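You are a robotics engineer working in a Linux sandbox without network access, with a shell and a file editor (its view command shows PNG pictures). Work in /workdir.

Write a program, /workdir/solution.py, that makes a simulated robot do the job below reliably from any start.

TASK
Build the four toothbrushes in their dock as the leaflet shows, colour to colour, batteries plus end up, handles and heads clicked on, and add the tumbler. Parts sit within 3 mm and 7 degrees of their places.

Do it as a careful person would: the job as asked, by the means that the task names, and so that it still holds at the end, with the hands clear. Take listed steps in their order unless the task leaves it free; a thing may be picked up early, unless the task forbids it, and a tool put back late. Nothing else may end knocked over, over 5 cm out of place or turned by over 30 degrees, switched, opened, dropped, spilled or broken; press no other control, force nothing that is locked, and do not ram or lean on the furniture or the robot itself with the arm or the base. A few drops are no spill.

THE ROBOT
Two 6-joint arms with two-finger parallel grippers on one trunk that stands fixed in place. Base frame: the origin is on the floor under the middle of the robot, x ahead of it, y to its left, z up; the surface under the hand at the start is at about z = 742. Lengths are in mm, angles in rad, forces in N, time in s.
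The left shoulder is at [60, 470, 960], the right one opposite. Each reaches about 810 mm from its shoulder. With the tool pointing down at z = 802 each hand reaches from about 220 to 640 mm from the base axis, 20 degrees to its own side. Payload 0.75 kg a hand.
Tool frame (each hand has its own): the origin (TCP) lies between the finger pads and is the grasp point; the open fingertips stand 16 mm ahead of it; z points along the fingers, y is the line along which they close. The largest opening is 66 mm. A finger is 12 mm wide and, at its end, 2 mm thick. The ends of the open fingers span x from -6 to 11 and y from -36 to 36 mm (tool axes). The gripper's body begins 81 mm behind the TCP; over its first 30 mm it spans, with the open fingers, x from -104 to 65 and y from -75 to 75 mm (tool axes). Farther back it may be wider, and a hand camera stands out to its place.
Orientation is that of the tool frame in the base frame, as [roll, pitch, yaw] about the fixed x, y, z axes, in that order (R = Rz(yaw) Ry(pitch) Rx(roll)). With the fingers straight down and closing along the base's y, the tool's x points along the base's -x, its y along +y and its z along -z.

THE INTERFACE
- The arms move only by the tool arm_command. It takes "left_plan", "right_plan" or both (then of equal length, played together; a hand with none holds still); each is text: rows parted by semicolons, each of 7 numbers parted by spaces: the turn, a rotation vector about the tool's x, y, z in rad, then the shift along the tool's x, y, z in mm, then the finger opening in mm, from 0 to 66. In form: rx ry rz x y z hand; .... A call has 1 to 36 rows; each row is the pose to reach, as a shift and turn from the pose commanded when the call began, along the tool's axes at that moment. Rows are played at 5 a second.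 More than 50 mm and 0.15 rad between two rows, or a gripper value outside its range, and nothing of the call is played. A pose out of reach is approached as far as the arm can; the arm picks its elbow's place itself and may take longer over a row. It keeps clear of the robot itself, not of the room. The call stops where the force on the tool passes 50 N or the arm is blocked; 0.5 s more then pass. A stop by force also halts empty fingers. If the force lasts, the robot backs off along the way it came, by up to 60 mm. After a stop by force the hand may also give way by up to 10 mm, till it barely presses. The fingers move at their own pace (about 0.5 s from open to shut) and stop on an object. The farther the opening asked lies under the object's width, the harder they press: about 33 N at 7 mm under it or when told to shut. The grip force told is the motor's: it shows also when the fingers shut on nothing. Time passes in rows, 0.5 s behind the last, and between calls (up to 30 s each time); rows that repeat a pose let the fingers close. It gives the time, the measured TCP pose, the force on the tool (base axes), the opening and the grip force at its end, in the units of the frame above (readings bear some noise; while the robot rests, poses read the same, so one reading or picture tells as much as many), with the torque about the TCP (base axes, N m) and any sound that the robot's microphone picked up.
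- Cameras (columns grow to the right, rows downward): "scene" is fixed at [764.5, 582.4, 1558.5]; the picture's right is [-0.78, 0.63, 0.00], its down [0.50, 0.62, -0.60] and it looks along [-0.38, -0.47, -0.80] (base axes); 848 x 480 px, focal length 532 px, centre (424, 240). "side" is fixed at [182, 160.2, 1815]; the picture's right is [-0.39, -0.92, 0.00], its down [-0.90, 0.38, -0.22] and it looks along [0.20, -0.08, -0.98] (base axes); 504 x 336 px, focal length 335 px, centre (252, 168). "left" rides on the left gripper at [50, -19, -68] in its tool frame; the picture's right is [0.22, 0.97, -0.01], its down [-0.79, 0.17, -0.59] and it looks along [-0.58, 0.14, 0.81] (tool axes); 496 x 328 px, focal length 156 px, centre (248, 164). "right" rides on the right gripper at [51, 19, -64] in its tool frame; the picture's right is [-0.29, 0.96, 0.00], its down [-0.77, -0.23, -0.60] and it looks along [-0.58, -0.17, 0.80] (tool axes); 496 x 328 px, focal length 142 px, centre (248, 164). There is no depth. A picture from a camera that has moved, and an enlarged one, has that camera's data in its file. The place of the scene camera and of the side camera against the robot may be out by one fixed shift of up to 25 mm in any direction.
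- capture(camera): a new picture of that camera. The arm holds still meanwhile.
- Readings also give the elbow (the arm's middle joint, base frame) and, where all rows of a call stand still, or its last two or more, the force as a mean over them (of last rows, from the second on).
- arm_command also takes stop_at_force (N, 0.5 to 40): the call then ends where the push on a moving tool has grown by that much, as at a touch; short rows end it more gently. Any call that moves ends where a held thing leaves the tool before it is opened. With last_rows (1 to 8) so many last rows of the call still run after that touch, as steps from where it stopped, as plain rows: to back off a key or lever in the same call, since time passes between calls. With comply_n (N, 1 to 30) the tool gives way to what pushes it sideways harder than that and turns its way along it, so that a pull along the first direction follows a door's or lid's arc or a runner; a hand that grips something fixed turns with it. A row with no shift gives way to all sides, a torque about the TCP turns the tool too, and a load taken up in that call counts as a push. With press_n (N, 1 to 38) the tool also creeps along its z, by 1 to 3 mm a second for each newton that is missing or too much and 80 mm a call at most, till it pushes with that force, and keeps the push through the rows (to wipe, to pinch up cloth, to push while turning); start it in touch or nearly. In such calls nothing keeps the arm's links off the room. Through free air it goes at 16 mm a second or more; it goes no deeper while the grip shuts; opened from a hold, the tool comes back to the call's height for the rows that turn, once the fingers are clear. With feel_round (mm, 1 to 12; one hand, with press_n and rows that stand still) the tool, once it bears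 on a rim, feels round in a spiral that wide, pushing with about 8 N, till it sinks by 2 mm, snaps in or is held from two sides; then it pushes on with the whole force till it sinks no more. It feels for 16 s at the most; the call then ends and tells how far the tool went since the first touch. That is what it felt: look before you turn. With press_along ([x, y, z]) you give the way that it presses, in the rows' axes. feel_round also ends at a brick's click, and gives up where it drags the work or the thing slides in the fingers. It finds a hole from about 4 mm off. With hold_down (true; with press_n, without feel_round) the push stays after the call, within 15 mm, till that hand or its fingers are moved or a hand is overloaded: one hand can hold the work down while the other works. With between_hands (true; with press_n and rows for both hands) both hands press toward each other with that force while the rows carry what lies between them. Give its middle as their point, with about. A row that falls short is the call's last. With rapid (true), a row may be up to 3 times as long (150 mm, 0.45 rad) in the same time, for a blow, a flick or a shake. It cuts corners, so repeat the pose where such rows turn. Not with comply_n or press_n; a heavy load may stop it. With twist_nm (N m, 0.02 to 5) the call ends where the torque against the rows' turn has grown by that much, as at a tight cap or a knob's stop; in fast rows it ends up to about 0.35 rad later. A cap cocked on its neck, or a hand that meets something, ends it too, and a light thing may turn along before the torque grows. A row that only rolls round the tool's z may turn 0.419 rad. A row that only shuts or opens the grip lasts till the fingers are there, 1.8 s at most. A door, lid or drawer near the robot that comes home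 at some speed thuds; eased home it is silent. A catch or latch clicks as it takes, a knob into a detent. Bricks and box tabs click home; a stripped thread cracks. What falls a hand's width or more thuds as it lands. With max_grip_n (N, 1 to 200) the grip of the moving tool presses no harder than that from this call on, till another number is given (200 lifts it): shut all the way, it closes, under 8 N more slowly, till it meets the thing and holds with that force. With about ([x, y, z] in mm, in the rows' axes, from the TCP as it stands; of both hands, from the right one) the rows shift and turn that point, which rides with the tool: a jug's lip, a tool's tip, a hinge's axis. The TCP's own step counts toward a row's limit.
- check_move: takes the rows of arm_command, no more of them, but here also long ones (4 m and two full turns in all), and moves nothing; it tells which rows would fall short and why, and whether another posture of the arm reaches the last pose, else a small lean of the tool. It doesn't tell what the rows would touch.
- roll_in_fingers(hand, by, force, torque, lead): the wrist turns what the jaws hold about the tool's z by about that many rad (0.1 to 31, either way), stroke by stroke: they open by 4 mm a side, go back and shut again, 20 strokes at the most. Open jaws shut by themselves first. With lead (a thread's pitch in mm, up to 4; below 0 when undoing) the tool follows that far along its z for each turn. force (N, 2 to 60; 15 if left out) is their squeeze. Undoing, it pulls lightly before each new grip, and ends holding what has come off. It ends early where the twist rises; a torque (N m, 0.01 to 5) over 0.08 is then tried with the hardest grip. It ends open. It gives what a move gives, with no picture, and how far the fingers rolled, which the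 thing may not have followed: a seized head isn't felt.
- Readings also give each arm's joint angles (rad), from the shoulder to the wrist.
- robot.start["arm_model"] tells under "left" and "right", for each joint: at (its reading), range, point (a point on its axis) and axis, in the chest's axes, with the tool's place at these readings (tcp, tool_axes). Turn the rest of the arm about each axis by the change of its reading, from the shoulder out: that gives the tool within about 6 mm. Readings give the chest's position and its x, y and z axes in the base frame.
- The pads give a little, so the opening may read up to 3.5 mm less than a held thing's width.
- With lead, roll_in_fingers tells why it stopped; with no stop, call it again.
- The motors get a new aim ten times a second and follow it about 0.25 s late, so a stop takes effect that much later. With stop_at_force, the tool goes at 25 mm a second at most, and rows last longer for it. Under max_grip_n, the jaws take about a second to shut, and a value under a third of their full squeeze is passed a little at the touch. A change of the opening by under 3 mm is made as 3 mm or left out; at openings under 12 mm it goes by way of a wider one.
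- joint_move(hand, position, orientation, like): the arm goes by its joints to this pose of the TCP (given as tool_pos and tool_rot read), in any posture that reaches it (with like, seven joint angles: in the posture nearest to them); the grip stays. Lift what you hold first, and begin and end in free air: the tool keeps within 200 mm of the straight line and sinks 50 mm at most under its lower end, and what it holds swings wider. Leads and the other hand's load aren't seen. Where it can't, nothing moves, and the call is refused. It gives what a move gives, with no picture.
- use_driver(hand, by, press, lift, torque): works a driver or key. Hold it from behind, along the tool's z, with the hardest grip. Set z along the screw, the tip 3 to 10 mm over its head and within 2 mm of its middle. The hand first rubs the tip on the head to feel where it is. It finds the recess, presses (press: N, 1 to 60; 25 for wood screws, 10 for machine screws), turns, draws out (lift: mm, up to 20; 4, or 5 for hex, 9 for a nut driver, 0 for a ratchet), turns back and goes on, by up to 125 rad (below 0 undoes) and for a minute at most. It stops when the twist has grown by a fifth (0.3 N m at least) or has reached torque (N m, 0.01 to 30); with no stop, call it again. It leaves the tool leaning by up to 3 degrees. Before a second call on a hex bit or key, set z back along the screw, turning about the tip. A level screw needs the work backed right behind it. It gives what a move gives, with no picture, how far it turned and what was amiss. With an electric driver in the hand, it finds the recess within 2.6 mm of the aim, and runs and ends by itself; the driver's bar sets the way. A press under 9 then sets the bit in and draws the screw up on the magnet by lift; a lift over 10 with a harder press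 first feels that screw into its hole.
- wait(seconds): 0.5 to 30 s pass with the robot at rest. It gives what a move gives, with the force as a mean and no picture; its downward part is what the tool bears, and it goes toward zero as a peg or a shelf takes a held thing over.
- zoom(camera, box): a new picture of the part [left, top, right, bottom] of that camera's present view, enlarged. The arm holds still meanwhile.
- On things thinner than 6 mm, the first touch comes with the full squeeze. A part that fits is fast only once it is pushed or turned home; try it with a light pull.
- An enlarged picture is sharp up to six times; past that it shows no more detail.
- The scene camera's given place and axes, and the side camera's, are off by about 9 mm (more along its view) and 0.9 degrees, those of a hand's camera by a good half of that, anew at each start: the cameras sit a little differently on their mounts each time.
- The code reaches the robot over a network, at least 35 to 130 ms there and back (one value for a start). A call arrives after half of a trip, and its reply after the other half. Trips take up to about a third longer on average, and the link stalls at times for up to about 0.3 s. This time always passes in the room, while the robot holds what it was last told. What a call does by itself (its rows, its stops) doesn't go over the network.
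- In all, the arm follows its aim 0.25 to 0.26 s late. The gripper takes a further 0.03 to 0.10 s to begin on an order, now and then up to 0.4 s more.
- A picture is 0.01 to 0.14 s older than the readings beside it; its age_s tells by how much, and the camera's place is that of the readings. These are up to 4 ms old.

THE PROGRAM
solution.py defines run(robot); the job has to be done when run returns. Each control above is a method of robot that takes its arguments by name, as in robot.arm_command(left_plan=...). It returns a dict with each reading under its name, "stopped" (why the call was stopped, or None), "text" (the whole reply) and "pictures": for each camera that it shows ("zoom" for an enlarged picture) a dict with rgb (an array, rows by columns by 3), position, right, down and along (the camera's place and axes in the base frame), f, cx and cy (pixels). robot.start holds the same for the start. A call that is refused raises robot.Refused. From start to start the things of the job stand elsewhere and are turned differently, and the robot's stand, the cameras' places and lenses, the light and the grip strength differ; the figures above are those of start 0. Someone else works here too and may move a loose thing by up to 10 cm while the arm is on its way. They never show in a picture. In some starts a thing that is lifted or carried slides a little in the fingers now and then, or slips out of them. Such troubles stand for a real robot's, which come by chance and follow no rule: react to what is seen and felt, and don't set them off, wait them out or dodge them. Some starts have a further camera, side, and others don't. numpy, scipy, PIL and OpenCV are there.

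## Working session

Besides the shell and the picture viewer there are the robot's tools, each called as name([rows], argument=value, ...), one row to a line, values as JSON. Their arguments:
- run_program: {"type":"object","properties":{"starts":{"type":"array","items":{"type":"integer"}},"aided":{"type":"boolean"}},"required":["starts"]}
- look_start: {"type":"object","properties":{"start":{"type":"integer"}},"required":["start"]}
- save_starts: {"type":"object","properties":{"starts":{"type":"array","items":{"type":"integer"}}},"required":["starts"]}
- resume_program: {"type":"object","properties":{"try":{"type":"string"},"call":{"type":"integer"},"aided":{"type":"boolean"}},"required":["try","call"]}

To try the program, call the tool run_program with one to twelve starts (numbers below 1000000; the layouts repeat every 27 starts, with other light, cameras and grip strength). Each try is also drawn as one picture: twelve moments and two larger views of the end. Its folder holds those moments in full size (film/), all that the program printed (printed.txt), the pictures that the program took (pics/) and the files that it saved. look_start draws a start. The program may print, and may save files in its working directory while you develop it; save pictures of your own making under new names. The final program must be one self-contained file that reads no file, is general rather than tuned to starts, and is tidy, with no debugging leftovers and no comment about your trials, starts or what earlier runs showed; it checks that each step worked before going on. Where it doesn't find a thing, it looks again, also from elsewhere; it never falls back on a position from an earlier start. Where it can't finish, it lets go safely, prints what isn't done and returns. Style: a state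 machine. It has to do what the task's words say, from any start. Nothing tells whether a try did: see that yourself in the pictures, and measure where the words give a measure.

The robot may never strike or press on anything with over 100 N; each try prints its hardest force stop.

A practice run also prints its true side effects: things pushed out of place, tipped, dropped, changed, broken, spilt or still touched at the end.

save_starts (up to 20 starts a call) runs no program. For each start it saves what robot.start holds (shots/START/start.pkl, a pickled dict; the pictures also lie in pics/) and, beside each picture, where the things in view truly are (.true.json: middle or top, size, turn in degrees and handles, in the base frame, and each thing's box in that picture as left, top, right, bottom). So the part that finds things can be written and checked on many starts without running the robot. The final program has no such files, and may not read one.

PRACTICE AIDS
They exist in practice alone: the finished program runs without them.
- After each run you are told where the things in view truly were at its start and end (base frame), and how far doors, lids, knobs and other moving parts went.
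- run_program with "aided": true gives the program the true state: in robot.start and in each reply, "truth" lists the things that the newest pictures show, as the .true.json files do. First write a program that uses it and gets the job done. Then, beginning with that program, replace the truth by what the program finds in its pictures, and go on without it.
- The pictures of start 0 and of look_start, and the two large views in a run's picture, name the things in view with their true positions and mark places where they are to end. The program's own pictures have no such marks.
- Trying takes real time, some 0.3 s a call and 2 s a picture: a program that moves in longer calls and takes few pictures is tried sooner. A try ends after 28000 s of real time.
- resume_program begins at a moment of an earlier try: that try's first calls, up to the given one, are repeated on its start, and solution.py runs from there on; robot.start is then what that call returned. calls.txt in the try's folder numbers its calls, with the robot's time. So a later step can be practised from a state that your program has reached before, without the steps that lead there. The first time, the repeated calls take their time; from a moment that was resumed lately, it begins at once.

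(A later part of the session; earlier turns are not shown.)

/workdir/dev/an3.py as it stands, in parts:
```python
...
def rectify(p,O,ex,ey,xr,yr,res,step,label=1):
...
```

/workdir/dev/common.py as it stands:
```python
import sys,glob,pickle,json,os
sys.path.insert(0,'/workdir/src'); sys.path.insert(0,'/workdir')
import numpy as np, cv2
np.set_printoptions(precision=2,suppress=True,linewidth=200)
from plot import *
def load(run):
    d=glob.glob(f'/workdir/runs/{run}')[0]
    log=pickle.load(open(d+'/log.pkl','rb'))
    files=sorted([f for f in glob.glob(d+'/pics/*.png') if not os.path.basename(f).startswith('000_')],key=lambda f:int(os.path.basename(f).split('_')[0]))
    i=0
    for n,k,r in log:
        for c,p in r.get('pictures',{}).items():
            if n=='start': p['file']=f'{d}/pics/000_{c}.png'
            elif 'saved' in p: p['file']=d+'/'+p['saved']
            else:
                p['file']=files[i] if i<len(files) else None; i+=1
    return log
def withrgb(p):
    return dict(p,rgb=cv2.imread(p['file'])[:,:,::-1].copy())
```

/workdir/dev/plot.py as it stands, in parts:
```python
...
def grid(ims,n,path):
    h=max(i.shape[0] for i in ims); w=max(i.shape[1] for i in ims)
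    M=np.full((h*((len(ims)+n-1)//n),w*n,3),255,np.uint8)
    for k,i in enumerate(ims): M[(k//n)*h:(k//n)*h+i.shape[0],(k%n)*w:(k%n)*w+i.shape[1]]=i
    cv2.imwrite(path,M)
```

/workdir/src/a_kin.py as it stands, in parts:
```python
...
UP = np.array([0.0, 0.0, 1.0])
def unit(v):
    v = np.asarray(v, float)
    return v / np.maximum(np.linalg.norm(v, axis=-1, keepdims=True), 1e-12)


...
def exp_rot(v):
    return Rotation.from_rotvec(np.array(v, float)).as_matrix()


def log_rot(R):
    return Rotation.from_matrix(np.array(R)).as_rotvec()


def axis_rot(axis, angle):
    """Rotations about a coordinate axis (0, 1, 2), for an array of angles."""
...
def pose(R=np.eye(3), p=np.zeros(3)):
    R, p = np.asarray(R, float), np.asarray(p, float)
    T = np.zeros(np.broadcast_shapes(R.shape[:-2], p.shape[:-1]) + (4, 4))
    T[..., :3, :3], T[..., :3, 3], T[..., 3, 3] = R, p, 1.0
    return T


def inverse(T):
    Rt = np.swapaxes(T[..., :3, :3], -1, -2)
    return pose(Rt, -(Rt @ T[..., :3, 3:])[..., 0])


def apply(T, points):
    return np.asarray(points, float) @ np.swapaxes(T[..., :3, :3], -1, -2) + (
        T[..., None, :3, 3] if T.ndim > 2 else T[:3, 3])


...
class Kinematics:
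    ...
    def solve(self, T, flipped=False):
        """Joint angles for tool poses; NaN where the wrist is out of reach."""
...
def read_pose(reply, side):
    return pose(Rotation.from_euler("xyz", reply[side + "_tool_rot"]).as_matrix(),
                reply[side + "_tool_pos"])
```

View /workdir/v/a.png

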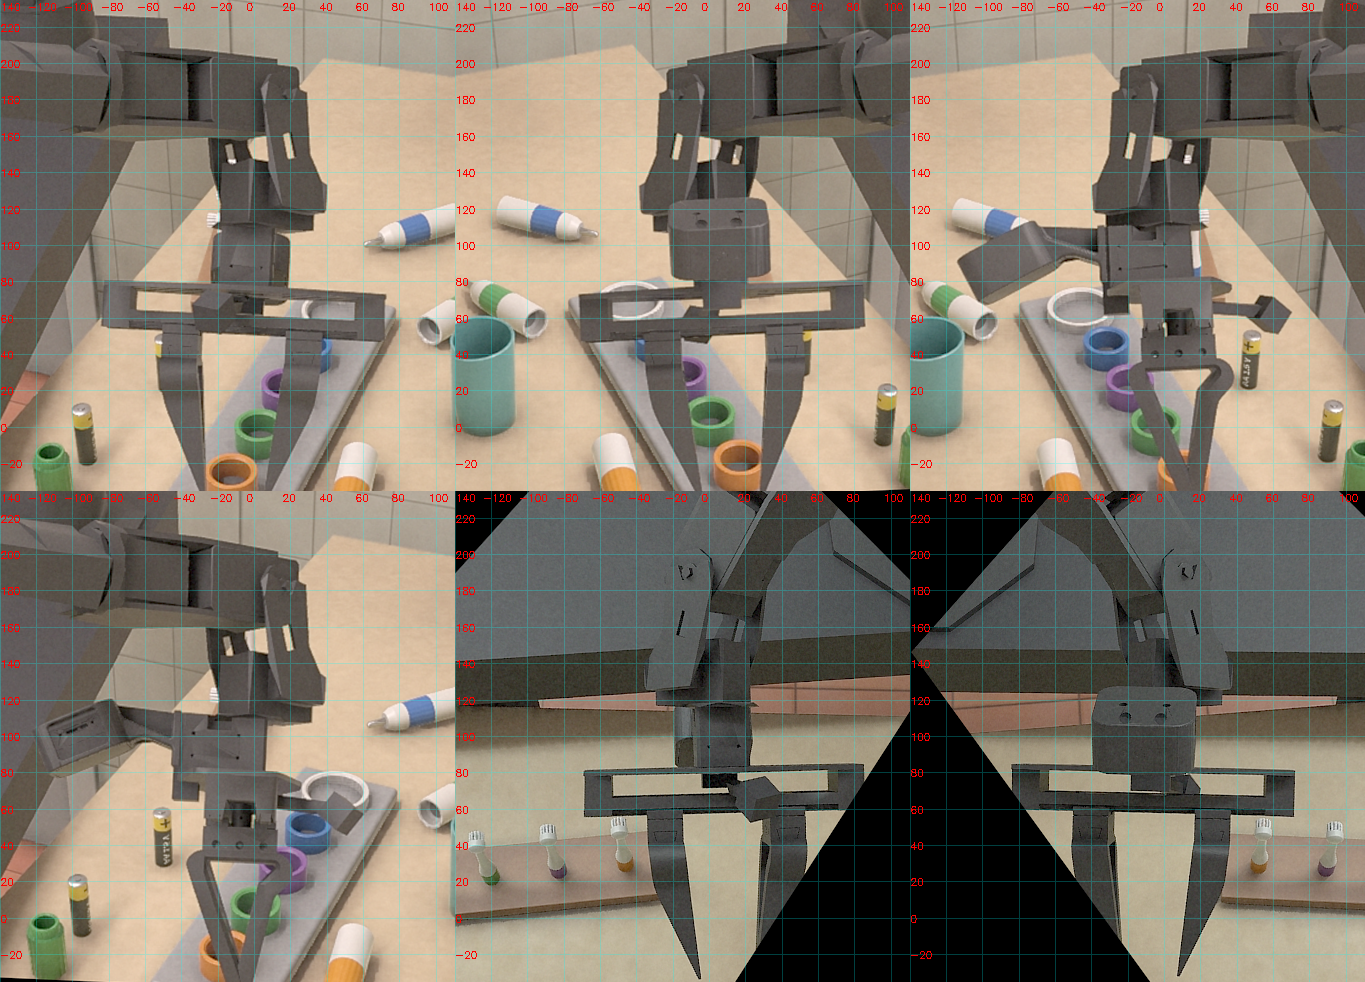

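```bash
cd /workdir/dev; cat > an4.py <<'E'
from an3 import *
log=load('005_start12'); s=313/300
ims=[]
sel={'blue battery barrel':((-30,30),(-20,80)),'battery':((-30,30),(-20,80)),'rinsing tumbler':((-45,45),(-35,120)),'green brush head':((-35,35),(-30,90))}
for i,(n,k,r) in enumerate(log):
    if n=='note:scenepart' and k['t']['name'] in sel and k['t']['centre'][1] not in (63,-35,429):
        t=k['t']; p=log[i+1][2]['pictures']['zoom']; O=np.r_[t['centre'][:2],t['foot_top_z'][0]]
        ex=unit(np.cross(O-p['position'],UP)); xr,yr=sel[t['name']]
        ims.append(rectify(p,O,ex*s,UP*s,xr,(yr[0]-15,yr[1]-15),(yr[1]-yr[0])/760,5,2)[:760])
cv2.imwrite('../v/a.png',np.hstack(ims))
ims=[]; seen={}
for i,(n,k,r) in enumerate(log):
    if n=='note:handpart' and k['t']['name'] in ('blue battery barrel','green brush head','green motor handle'):
        ims.append(cv2.imread(log[i+1][2]['pictures']['zoom']['file'])[:,50:450])
grid(ims,4,'../v/b.png')
E
python3 an4.py
```

```text
(no output)
```

View /workdir/v/a.png

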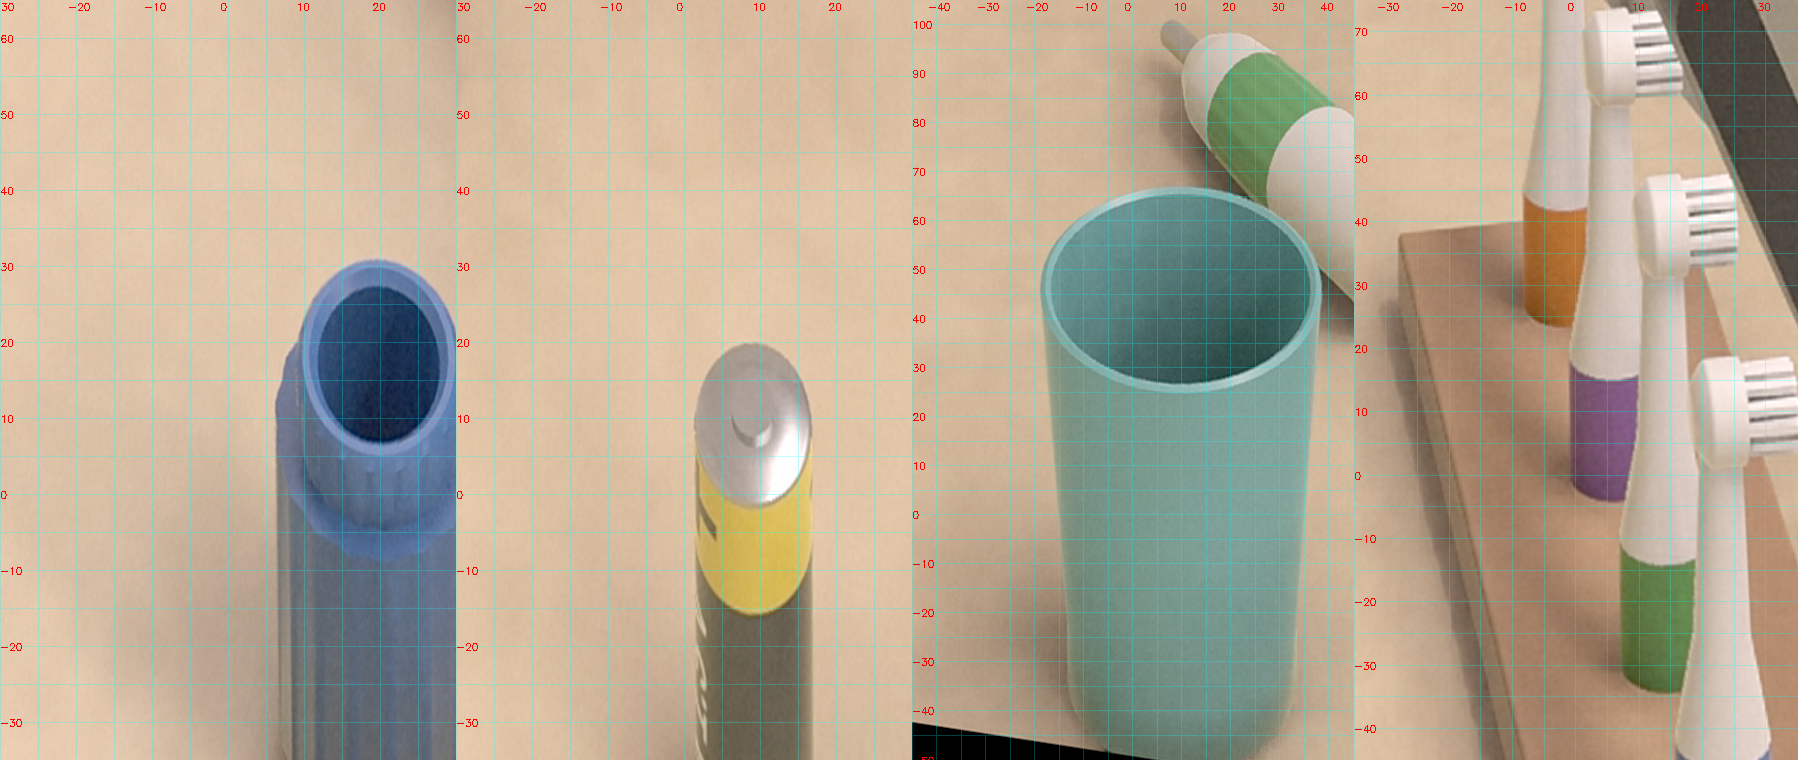

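View /workdir/v/b.png

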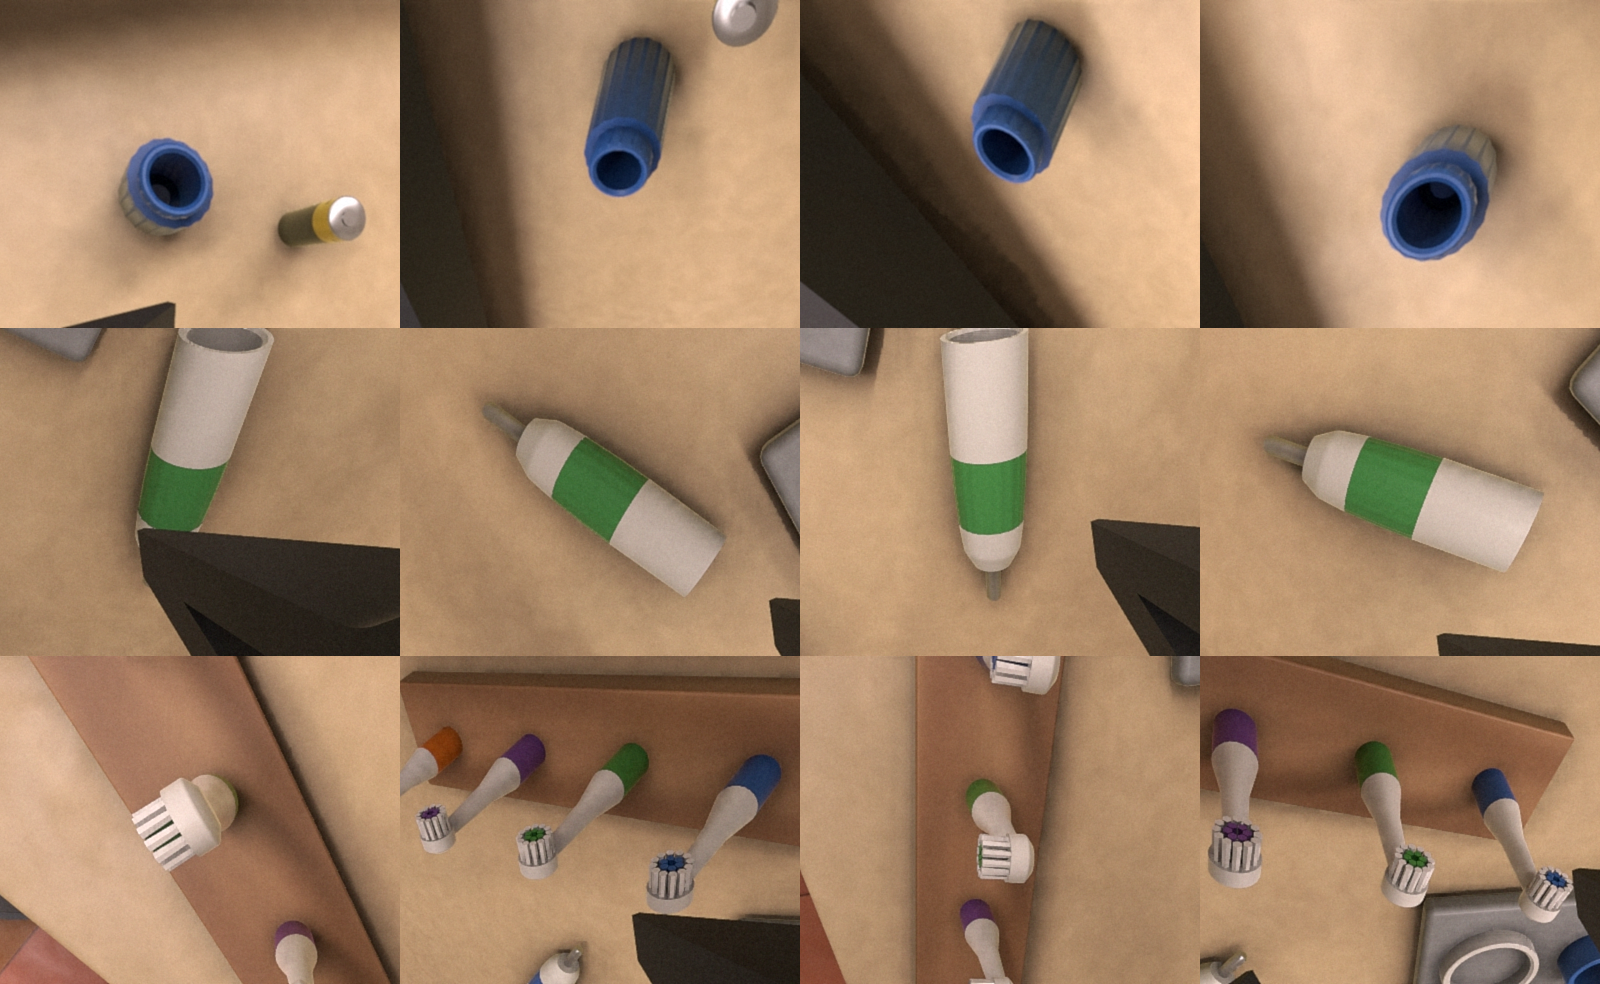

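```bash
cd /workdir; cat > src/b_vision.py <<'E'
from a_kin import *  # DEV


# ----------------------------------------------------------------------------
# Pictures, solids and fitting solids to the edges in pictures
# ----------------------------------------------------------------------------

ORANGE, GREEN, PURPLE, BLUE, TEAL, YELLOW, WHITE, BLACK, GREY, UNKNOWN, OWN = range(11)
COLOUR_NAMES = ("orange", "green", "purple", "blue")
HUES = np.radians([-32.0, -125.0, 62.0, 148.0, 183.0, -78.0])  # in the (ln R/G, ln B/G) plane


def colour_features(rgb):
    """ln R/G, ln B/G and ln of the brightness."""
    ln = np.log(rgb + 10.0)
    return ln[..., 0] - ln[..., 1], ln[..., 2] - ln[..., 1], ln.mean(-1)


def affinity(rgb, material):
    """The higher, the more a colour is like the material."""
    a, b, light = colour_features(rgb)
    hue = HUES[np.minimum(material, YELLOW)]
    c, s = np.cos(hue), np.sin(hue)
    tinted = a * c + b * s - 0.8 * np.abs(b * c - a * s)
    plain = 0.7 * light * ((material == WHITE) * 1.0 - (material == BLACK)) - np.hypot(a, b)
    return np.where(material <= YELLOW, tinted, np.where(material == UNKNOWN, 0.0, plain))


def camera_pose(picture):
    u, _, vt = np.linalg.svd(np.c_[picture["right"], picture["down"], picture["along"]])
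    return pose(u @ vt, picture["position"])


class View:
    """A picture, the pose of its camera and the pixels that the fingers leave free."""

    def __init__(self, picture, T=None, balance=(1.0, 1.0, 1.0)):
        self.rgb = cv2.GaussianBlur(np.asarray(picture["rgb"], np.float32), (0, 0), 0.7)
        self.rgb *= np.asarray(balance, np.float32)
        self.f = float(picture["f"])
        self.centre = np.array([picture["cx"], picture["cy"]]) - 0.5
        self.T = camera_pose(picture) if T is None else T
        self.free = np.zeros(self.rgb.shape[:2], np.uint8)
        self.free[3:-3, 3:-3] = 1

    @property
    def eye(self):
        return self.T[:3, 3]

    def depth(self, points):
        return (np.asarray(points) - self.eye) @ self.T[:3, 2]

    def project(self, points):
        c = (np.asarray(points) - self.eye) @ self.T[:3, :3]
        return self.centre + self.f * c[..., :2] / np.maximum(c[..., 2:], 1e-3)

    def rays(self, pixels):
        xy = (np.asarray(pixels, float) - self.centre) / self.f
        return unit(np.concatenate([xy, np.ones_like(xy[..., :1])], -1) @ self.T[:3, :3].T)

    def at_height(self, pixels, z):
        d = self.rays(pixels)
        return self.eye + d * ((z - self.eye[2]) / np.minimum(d[..., 2], -1e-3))[..., None]

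    def colours(self, pixels):
        """Colours at pixels given as an array of rows by columns by 2."""
        return cv2.remap(self.rgb, np.asarray(pixels, np.float32), None, cv2.INTER_LINEAR,
                         borderMode=cv2.BORDER_REPLICATE)

    def shows(self, pixels):
        rows, columns = self.free.shape
        u = np.clip(np.round(pixels[..., 0]), 0, columns - 1).astype(int)
        v = np.clip(np.round(pixels[..., 1]), 0, rows - 1).astype(int)
        return self.free[v, u] > 0

    def hide(self, points, margin):
        """Mark the convex hull of some points as not to be used."""
        points = points[self.depth(points) > 2.0]
        if len(points) > 2:
            hull = cv2.convexHull(np.clip(self.project(points), -2e4, 2e4).round().astype(np.int32))
            cv2.fillConvexPoly(self.free, hull, 0)
            cv2.polylines(self.free, [hull], True, 0, max(1, int(2 * margin)))


class Lathe:
    """A solid of revolution about z.

    Each row is a corner of the profile: radius, height, whether it shows as a line,
    and the material and shade of the face that leads on to the next corner.
    """

    def __init__(self, rows, scale):
        rows = np.array(rows, float)
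        self.r, self.z = rows[:, 0] * scale, rows[:, 1] * scale
        self.sharp = rows[:, 2] > 0
        self.material, self.shade = rows[:-1, 3].astype(int), rows[:-1, 4]
        self.dr, self.dz = np.diff(self.r), np.diff(self.z)
        self.length = np.hypot(self.dr, self.dz)
        self.nr, self.nz = self.dz / self.length, -self.dr / self.length
        self.offset = self.nr * self.r[:-1] + self.nz * self.z[:-1]
        self.middle = np.array([0, 0, (self.z.min() + self.z.max()) / 2])
        self.reach = float(np.hypot(self.r, self.z - self.middle[2]).max())

    def hit(self, eye, rays):
        """Distance along each ray to the solid, and the face met."""
        d = rays[:, None, :]
        k0, k1, n2 = self.offset - self.nz * eye[2], -self.nz * d[..., 2], self.nr ** 2
        flat = d[..., 0] ** 2 + d[..., 1] ** 2
        cross, out = eye[0] * d[..., 0] + eye[1] * d[..., 1], eye[0] ** 2 + eye[1] ** 2
        a, b, c = n2 * flat - k1 ** 2, n2 * cross - k0 * k1, n2 * out - k0 ** 2
        root = np.sqrt(np.maximum(b * b - a * c, 0))
        t = np.stack([-b - root, -b + root]) / np.where(np.abs(a) < 1e-12, 1e-12, a)
        r = np.sqrt(np.maximum(out + t * (2 * cross + t * flat), 0)) - self.r[:-1]
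        z = eye[2] + t * d[..., 2] - self.z[:-1]
        along = (r * self.dr + z * self.dz) / self.length ** 2
        on = (np.abs(r * self.nr + z * self.nz) < 1e-3) & (along >= 0) & (along <= 1) & (t > 1)
        t = np.where(on, t, np.inf).min(0)
        return t.min(1), t.argmin(1)

    def outline(self, eye, step):
        """Points on the lines that the solid shows from there, their directions and labels."""
        points, tangents, labels = [], [], []
        out, bearing = math.hypot(eye[0], eye[1]), math.atan2(eye[1], eye[0])
        for i in np.flatnonzero(self.r > 0.5):
            angle = np.linspace(0, 2 * np.pi, int(np.clip(6.3 * self.r[i] / step, 10, 48)), False)
            if not self.sharp[i]:
                faces = [max(i - 1, 0), min(i, len(self.dr) - 1)]
                facing = (self.nr[faces, None] * out * np.cos(angle - bearing)
                          + (self.nz[faces] * eye[2] - self.offset[faces])[:, None])
                angle = angle[facing[0] * facing[1] < 0]
            c, s = np.cos(angle), np.sin(angle)
            points.append(np.c_[self.r[i] * c, self.r[i] * s, np.full_like(c, self.z[i])])
            tangents.append(np.c_[-s, c, 0 * c])
            labels.append(np.full_like(c, i))
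        for i in np.flatnonzero(self.length > step):
            grazing = (self.offset[i] - self.nz[i] * eye[2]) / (self.nr[i] * out + 1e-9)
            if abs(grazing) < 1 and self.nr[i] > 0:
                count = int(min(self.length[i] / step, 14))
                u = (np.arange(count) + 0.5) / count
                r, z = self.r[i] + u * self.dr[i], self.z[i] + u * self.dz[i]
                for angle in (bearing - math.acos(grazing), bearing + math.acos(grazing)):
                    c, s = math.cos(angle), math.sin(angle)
                    points.append(np.c_[r * c, r * s, z])
                    tangents.append(np.tile(unit([self.dr[i] * c, self.dr[i] * s, self.dz[i]]),
                                            (count, 1)))
                    labels.append(i + u)
        return np.vstack(points), np.vstack(tangents), np.concatenate(labels)


class Slab:
    """A box with rounded edges that stands on z = 0."""

    def __init__(self, size, rounding, material):
        self.half, self.rounding = np.array(size, float) / 2, rounding
        self.material, self.shade = np.array([material]), np.zeros(1)
        self.middle = np.array([0, 0, self.half[2]])
        self.reach = float(np.linalg.norm(self.half))

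    def hit(self, eye, rays):
        half = self.half - 0.32 * self.rounding
        t = (self.middle + np.array([-half, half])[:, None] - eye) / (rays + 1e-12)
        near, far = t.min(0).max(1), t.max(0).min(1)
        return np.where((near < far) & (near > 1), near, np.inf), np.zeros(len(rays), int)

    def outline(self, eye, step):
        points, tangents = [np.zeros((0, 3))], [np.zeros((0, 3))]
        core = self.half - self.rounding
        for along, sign in ((0, -1), (0, 1), (1, -1), (1, 1)):
            tangent, outward = np.eye(3)[along], sign * np.eye(3)[1 - along]
            spine = self.middle + core * (outward + UP)
            sight = (eye - spine) * (1 - tangent)
            if sight @ outward < 0 < sight[2]:
                normal = unit(outward * sight[2] - UP * (sight @ outward))
                u = np.linspace(-0.96, 0.96, int(np.clip(core[along] / step, 3, 40)))
                points.append(spine + self.rounding * normal + np.outer(u * core[along], tangent))
                tangents.append(np.tile(tangent, (len(u), 1)))
        points = np.vstack(points)
        return points, np.vstack(tangents), np.zeros(len(points))


def placed(model, T):
    """A model is a list of (solid, pose, own colour); this gives it at another pose."""
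    return [(solid, T @ L, colour) for solid, L, colour in model]


def cast(eye, rays, model):
    """Distance, material, shade and index of the first solid along each ray."""
    distance, material = np.full(len(rays), np.inf), np.full(len(rays), UNKNOWN)
    shade, index = np.zeros(len(rays)), np.full(len(rays), -1)
    for k, (solid, T, colour) in enumerate(model):
        local_eye, local = (eye - T[:3, 3]) @ T[:3, :3], rays @ T[:3, :3]
        to_middle = solid.middle - local_eye
        near = np.flatnonzero(to_middle @ to_middle - (local @ to_middle) ** 2 < solid.reach ** 2)
        if len(near):
            t, face = solid.hit(local_eye, local[near])
            first = t < distance[near]
            near, face = near[first], face[first]
            distance[near], shade[near], index[near] = t[first], solid.shade[face], k
            material[near] = np.where(solid.material[face] == OWN, colour, solid.material[face])
    return distance, material, shade, index


class Edges:
    """The edge points of a model that one view can see, with what lies on either side."""

    def __init__(self, view, model, T, others=(), spacing=4.0):
        self.view = view
        solids = placed(model, T)
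        found = []
        for k, (solid, S, _) in enumerate(solids):
            eye = (view.eye - S[:3, 3]) @ S[:3, :3]
            step = spacing * max(view.depth(apply(S, solid.middle)), 30.0) / view.f
            points, tangents, labels = solid.outline(eye, step)
            found.append(np.c_[apply(S, points), tangents @ S[:3, :3].T, labels, 0 * labels + k])
        found = np.vstack(found)
        found = found[(view.depth(found[:, :3]) > 10) & view.shows(view.project(found[:, :3]))]
        points, owner = found[:, :3], found[:, 7].astype(int)
        pixels = view.project(points)
        normal = unit(view.project(points + 0.01 * found[:, 3:6]) - pixels) @ [[0, 1], [-1, 0]]
        probes = pixels + np.array([-2.2, -0.3, 0.3, 2.2])[:, None, None] * normal
        distance, material, shade, index = (a.reshape(4, -1) for a in cast(
            view.eye, view.rays(probes.reshape(-1, 2)), solids + list(others)))
        own = np.linalg.norm(points - view.eye, axis=1)
        slab = np.array([isinstance(s[0], Slab) for s in solids])[owner]
        slack = np.where(slab, 12.0, 1.0 + own / view.f)
        seen = distance[1:3].max(0) > own - slack
        seen &= ~((distance < own - 4 * slack) & (index != owner)).any(0)
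        for k in set(owner[slab]):
            rim = owner == k
            inner = view.project(points[rim] + 0.05 * (apply(solids[k][1], solids[k][0].middle)
                                                       - points[rim]))
            inward = ((inner - pixels[rim]) * normal[rim]).sum(1) > 0
            material[:2, rim] = np.where(inward, UNKNOWN, solids[k][0].material[0])
            material[2:, rim] = np.where(inward, solids[k][0].material[0], UNKNOWN)
        steady = (material[0] == material[1]) & (material[2] == material[3])
        crease = (shade[1] != shade[2]) & (shade[0] == shade[1]) & (shade[2] == shade[3])
        keep = seen & steady & ((material[1] != material[2]) | crease)
        self.points = apply(inverse(T), points[keep])
        self.normal, self.owner, self.label = normal[keep], owner[keep], found[keep, 6]
        self.before, self.after = material[1, keep, None], material[2, keep, None]
        self.brighter = np.sign(shade[2] - shade[1])[keep, None] * (self.before == self.after)

    def quality(self, before, after):
        """How well the colours on both sides suit each edge, from 0 to 1."""
        gain = (affinity(before, self.before) - affinity(after, self.before)
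                + affinity(after, self.after) - affinity(before, self.after)
                + self.brighter * np.log((after.sum(-1) + 30) / (before.sum(-1) + 30)))
        step = np.linalg.norm(after - before, axis=-1)
        gain = np.maximum(gain + 0.02, 0)
        return step / (step + 14.0) * gain / (gain + 0.12)

    def best_shift(self, T, reach):
        """The shift in the picture, up to `reach` pixels, that suits the edges best."""
        pixels = self.view.project(apply(T, self.points))[:, None]
        shift, step = np.zeros(2), max(reach / 7.0, 1.5)
        for count in (int(math.ceil(reach / step)), 2):
            span = np.arange(-count, count + 1) * step
            grid = shift + np.stack(np.meshgrid(span, span), -1).reshape(-1, 2)
            across = self.normal[:, None] * (1.5 + 0.6 * step)
            score = self.quality(self.view.colours(pixels + grid - across),
                                 self.view.colours(pixels + grid + across))
            score = np.where(self.view.shows(pixels + grid), score, 0.2).mean(0)
            shift = grid[np.argmax(score * (1 - 0.1 * (grid ** 2).sum(1) / reach ** 2))]
            step /= 2.5
        return shift

    def match(self, T, reach, shift=0.0):
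        """For each edge point the pixel of the picture's edge across it, and its quality."""
        pixels = self.view.project(apply(T, self.points)) + shift
        t = np.arange(-2 * int(reach) - 6, 2 * int(reach) + 7) * 0.5
        line = pixels[:, None] + t[None, :, None] * self.normal[:, None]
        beside = (self.normal @ [[0, 1], [-1, 0]])[:, None]
        rgb = sum(self.view.colours(line + k * beside) for k in (-1, 0, 1)) / 3
        slope = np.linalg.norm(rgb[:, 6:-2] - rgb[:, 2:-6], axis=-1)
        quality = self.quality(rgb[:, :-8], rgb[:, 8:]) * slope / (slope + 4.0)
        quality *= self.view.shows(line[:, 4:-4])
        peak = (slope[:, 1:-1] >= slope[:, :-2]) & (slope[:, 1:-1] > slope[:, 2:])
        quality, t = quality[:, 1:-1] * peak, t[5:-5]
        best = np.argmax(quality * np.exp(-0.7 * (t / reach) ** 2), 1)
        rows = np.arange(len(best))
        left, top, right = (slope[rows, best + k] for k in range(3))
        fine = np.clip(0.25 * (right - left) / np.maximum(2 * top - left - right, 1e-6), -0.3, 0.3)
        return pixels + (t[best] + fine)[:, None] * self.normal, quality[rows, best]

    def residuals(self, T, targets):
        """Pixels from the model's edges to the targets, and their change with a twist of T."""
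        view = self.view
        M = inverse(view.T) @ T
        c = apply(M, self.points)
        xy = c[:, :2] / c[:, 2:]
        across = (np.c_[self.normal, -(self.normal * xy).sum(1)] * view.f / c[:, 2:]) @ M[:3, :3]
        return (((targets - view.centre - view.f * xy) * self.normal).sum(1),
                np.c_[across, np.cross(self.points, across)])


def spread(shift, turn, axes=np.eye(3), about=np.zeros(3)):
    """Information matrix of a pose that is known to so many mm and degrees.

    The figures hold along and about the given axes, at a point of the model.
    """
    sigma = np.r_[np.broadcast_to(shift, 3), np.radians(np.broadcast_to(turn, 3))]
    A = np.zeros((6, 6))
    A[:3, :3] = A[3:, 3:] = axes.T
    A[:3, 3:] = axes.T @ np.cross(about, np.eye(3))
    A /= sigma[:, None]
    return A.T @ A


def twist_between(A, B):
    D = inverse(A) @ B
    return np.r_[D[:3, 3], log_rot(D[:3, :3])]


class Fit:
    """The pose of a model, fitted to its edges in one or more views.

    `share` tells which part of the expected edges was found where the model puts them.
    """

    def __init__(self, views, model, guess, prior, others=(), search=6.0):
        self.T, self.information, self.share, self.count = guess, prior, 0.0, 0
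        self.guess, self.prior = guess, prior
        self.edges, self.matches = [], []
        for stage, (reach, width) in enumerate(((7, 3.0), (5, 1.5), (3, 0.8), (2, 0.5), (2, 0.5))):
            if stage in (0, 2):
                edges = [Edges(v, model, self.T, others, 4.0 if stage else 7.0) for v in views]
                self.edges = [e for e in edges if len(e.points) >= 6]
                if not self.edges:
                    return
            self.matches = []
            for e in self.edges:
                span = search * e.view.f / np.median(e.view.depth(apply(self.T, e.points)))
                shift = e.best_shift(self.T, span) if stage == 0 and span > 3 else 0.0
                self.matches.append(e.match(self.T, reach, shift))
            for w in (30.0, 8.0, width, width) if stage == 0 else (2 * width, width, width):
                self.improve(w)
        good = np.concatenate(self.inliers())
        self.share, self.count = float(good.mean()), int(good.sum())

    def inliers(self):
        return [(np.abs(e.residuals(self.T, targets)[0]) < 1.2) & (quality > 0.1)
                for e, (targets, quality) in zip(self.edges, self.matches)]

    def improve(self, width):
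        H, g = self.prior.copy(), self.prior @ twist_between(self.T, self.guess)
        for e, (targets, quality) in zip(self.edges, self.matches):
            r, J = e.residuals(self.T, targets)
            w = quality / (1 + (r / width) ** 2 / 2) ** 2 / min(width + 0.3, 2.5) ** 2
            H += J.T @ (w[:, None] * J)
            g += J.T @ (w * r)
        step = np.linalg.solve(H, g)
        self.T, self.information = self.T @ pose(exp_rot(step[3:]), step[:3]), H
E
cat > src/c_parts.py <<'E'
from b_vision import *  # DEV


# ----------------------------------------------------------------------------
# The shapes of the set, for a dock 300 mm long; its true size is measured
# ----------------------------------------------------------------------------

PROFILES = {
    "socket": [(18.3, 15, 1, OWN, 0), (18.3, 34.5, 0, OWN, 1), (17.5, 35.3, 0, OWN, 1),
               (15.3, 35.3, 0, OWN, 1), (14.0, 33.7, 1, OWN, -1), (14.0, 15, 1, OWN, 0)],
    "ring": [(28.5, 15, 1, WHITE, 0), (28.5, 24, 1, WHITE, 1), (24.3, 24, 1, WHITE, 0),
             (24.3, 15, 1, WHITE, 0)],
    "barrel": [(0, 0, 0, OWN, 0), (13.2, 0, 0, OWN, 0), (13.2, 36, 1, OWN, 1),
               (10.4, 36, 0, OWN, 0), (10.4, 44.5, 1, OWN, 1), (9.7, 45.5, 0, OWN, 1),
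               (9.0, 45.5, 0, OWN, 1), (7.9, 44.3, 1, OWN, -1), (7.9, 5, 0, OWN, -1),
               (0, 5, 0, OWN, 0)],
    "battery": [(0, 0, 0, GREY, 0), (7.25, 0, 1, BLACK, 0), (7.25, 36.5, 1, YELLOW, 0),
                (7.25, 50, 1, GREY, 0), (0, 51, 0, GREY, 0)],
    "handle": [(0, 36, 0, WHITE, -1), (11.3, 36, 0, WHITE, -1), (11.3, 0, 0, WHITE, 0),
               (13.4, 0, 0, WHITE, 0), (13.0, 41, 1, OWN, 0), (12.2, 66, 1, WHITE, 0),
               (11, 76, 0, WHITE, 0), (7.8, 82, 0, WHITE, 0), (2.6, 82, 0, GREY, 0),
               (2.6, 97, 0, GREY, 0), (1.3, 99, 0, GREY, 0), (0, 99, 0, GREY, 0)],
    "head": [(0, 0, 0, OWN, 0), (5.9, 0, 0, OWN, 0), (5.9, 18, 1, WHITE, 0),
             (3.8, 37, 0, WHITE, 0), (3.2, 62, 0, WHITE, 0), (0, 62, 0, WHITE, 0)],
    "brush": [(0, -4.5, 0, WHITE, 0), (4.5, -4.5, 0, WHITE, 0), (7, -1, 0, WHITE, 0),
              (7, 4, 0, WHITE, 0), (6.2, 4, 0, WHITE, 0), (6.2, 11.8, 0, WHITE, 0),
              (3.6, 11.8, 1, OWN, 0), (0, 11.8, 0, OWN, 0)],
    "tumbler": [(0, 0, 0, TEAL, 0), (22.7, 0, 0, TEAL, 0), (27.8, 77.5, 1, TEAL, 1),
                (26.1, 77.5, 1, TEAL, -1), (21, 3, 0, TEAL, -1), (0, 3, 0, TEAL, 0)],
}
PLATE = (300.0, 88.0, 15.0)
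PLATE_ROUNDING = 3.0
SEATS = (-106.0, -57.0, -8.0, 41.0, 107.0)  # along the dock: four sockets, then the ring
BRUSH_HEIGHT = 67.0


def part_model(kind, colour, scale):
    """A part stands on z = 0; the bristles of a head point along -y."""
    model = [(Lathe(PROFILES[kind], scale), np.eye(4), colour)]
    if kind == "head":
        model.append((Lathe(PROFILES["brush"], scale),
                      pose(axis_rot(0, np.pi / 2), [0, 0, BRUSH_HEIGHT * scale]), colour))
    return model


def dock_model(colours, scale):
    """The dock stands on z = 0; its x points to the ring and its -y to the front."""
    model = [(Lathe(PROFILES["socket" if i < 4 else "ring"], scale),
              pose(p=[x * scale, 0, 0]), colours[i] if i < 4 else WHITE)
             for i, x in enumerate(SEATS)]
    return model + [(Slab(np.array(PLATE) * scale, PLATE_ROUNDING * scale, GREY), np.eye(4), GREY)]
E
cd dev; cat > an5.py <<'E'
from an3 import *
log=load('005_start2'); s=268/300
for i,(n,k,r) in enumerate(log):
    if n=='note:scenepart' and 'dock' in k['t']['name']:
        t=k['t']; p=log[i+1][2]['pictures']['zoom']; y=np.radians(t['yaw']); ex=np.array([np.cos(y),np.sin(y),0])
        ims=[rectify(p,np.r_[t['centre'][:2],t['foot_top_z'][0]+h*s],ex*s,np.cross(UP,ex)*s,(-180,180),(-65,65),0.25,5,4) for h in (15,)]
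cv2.imwrite('../v/a.png',np.vstack(ims))
E
python3 an5.py
```

```text
(no output)
```

View /workdir/v/a.png

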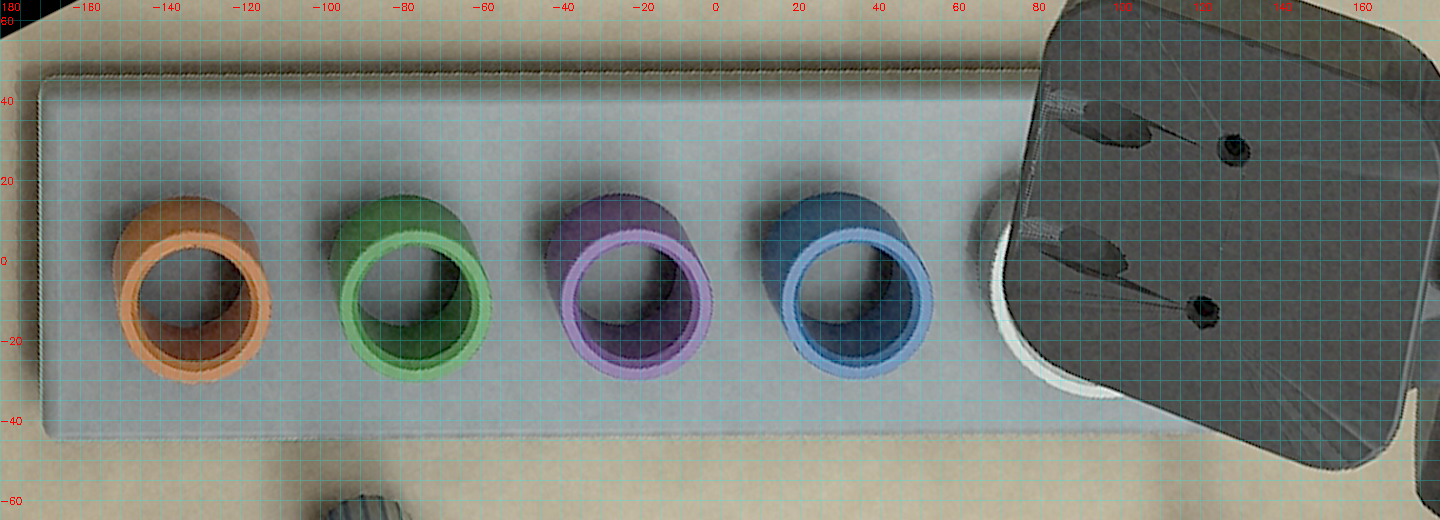

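```bash
cd /workdir; sed -i 's/^SEATS = .*/SEATS = (-113.0, -59.0, -5.0, 49.0, 112.0)  # along the dock: four sockets, then the ring/' src/c_parts.py; cd dev; cat >> common.py <<'E'
def draw_fit(fit,up=1,k=0):
    e=fit.edges[k]; im=np.clip(e.view.rgb[:,:,::-1],0,255).astype('u1').copy()
    im[e.view.free==0]=im[e.view.free==0]//2+np.array([60,0,0],'u1')
    im=cv2.resize(im,None,fx=up,fy=up,interpolation=cv2.INTER_CUBIC)
    P=e.view.project(e.points@fit.T[:3,:3].T+fit.T[:3,3])
    for p,g in zip(P,fit.inliers()[k]): cv2.circle(im,tuple(int(x) for x in np.round(((p+.5)*up-.5)*16)),16,(0,255,255) if g else (0,0,255),-1,cv2.LINE_AA,4)
    cv2.putText(im,'%.2f %d'%(fit.share,fit.count),(5,15),0,.5,(255,255,255))
    return im
E
cat > an6.py <<'E'
from common import *
from c_parts import *
ims=[]
FING=np.array([[-3.5,0,16],[8.5,0,16],[8.5,2,16],[-3.5,2,16],[-24,0,-45],[27,0,-45],[27,21,-45],[-24,21,-45],[-14,16,-18],[19,16,-18]])
for run in ('005_start12','005_start2'):
    log=load(run)
    for i,(n,k,r) in enumerate(log):
        if n=='note:fingers':
            r=log[i-2][2]; s=k['side']; g=r[s+'_finger_gap']; T=read_pose(r,s); p=withrgb(log[i+2][2]['pictures']['zoom'])
            v=View(p,inverse(T)@camera_pose(p)); print(run,s,g,r[s+'_grasp_force'],v.T[:3,3],log_rot(v.T[:3,:3])*57.3)
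            im=(255*(p['rgb'][:,:,::-1]/255.)**.5).astype('u1').copy()
            for sg in (1,-1):
                P=v.project((FING+[0,g/2,0])*[1,sg,1]).round().astype(int)
                for a,b in ((0,1),(1,2),(2,3),(3,0),(0,4),(1,5),(2,9),(9,6),(3,8),(8,7)): cv2.line(im,tuple(map(int,P[a])),tuple(map(int,P[b])),(0,255,255))
            if abs(g-25)<3 or (g>60 and run=='005_start12'): ims.append(im)
grid(ims,3,'../v/a.png')
E
python3 an6.py | head -12
```

```text
005_start12 left 66.1 0.1 [ 53.65 -12.36 -68.38] [-29.89 -27.37  73.38]
005_start12 left 44.8 0.1 [ 53.73 -12.33 -68.3 ] [-29.9  -27.39  73.32]
005_start12 left 25.1 0.1 [ 53.58 -12.5  -68.17] [-29.86 -27.36  73.32]
005_start12 left 12.2 0.0 [ 53.58 -12.57 -68.09] [-29.86 -27.41  73.37]
005_start12 left 0.0 25.9 [ 53.63 -12.55 -68.24] [-29.88 -27.33  73.34]
005_start12 right 66.1 0.0 [ 52.84  10.36 -68.02] [-27.46 -32.06 104.02]
005_start12 right 44.8 0.2 [ 52.62  10.4  -67.97] [-27.41 -32.01 103.96]
005_start12 right 25.1 0.2 [ 52.62  10.4  -67.97] [-27.41 -32.01 103.96]
005_start12 right 12.2 0.1 [ 52.62  10.4  -67.97] [-27.41 -32.01 103.96]
005_start12 right 0.0 25.8 [ 52.62  10.4  -67.97] [-27.41 -32.01 103.96]
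005_start2 left 66.0 0.2 [ 48.93 -16.69 -64.02] [-28.57 -27.31  67.47]
005_start2 left 45.0 0.0 [ 48.93 -16.72 -64.08] [-28.59 -27.27  67.5 ]
```

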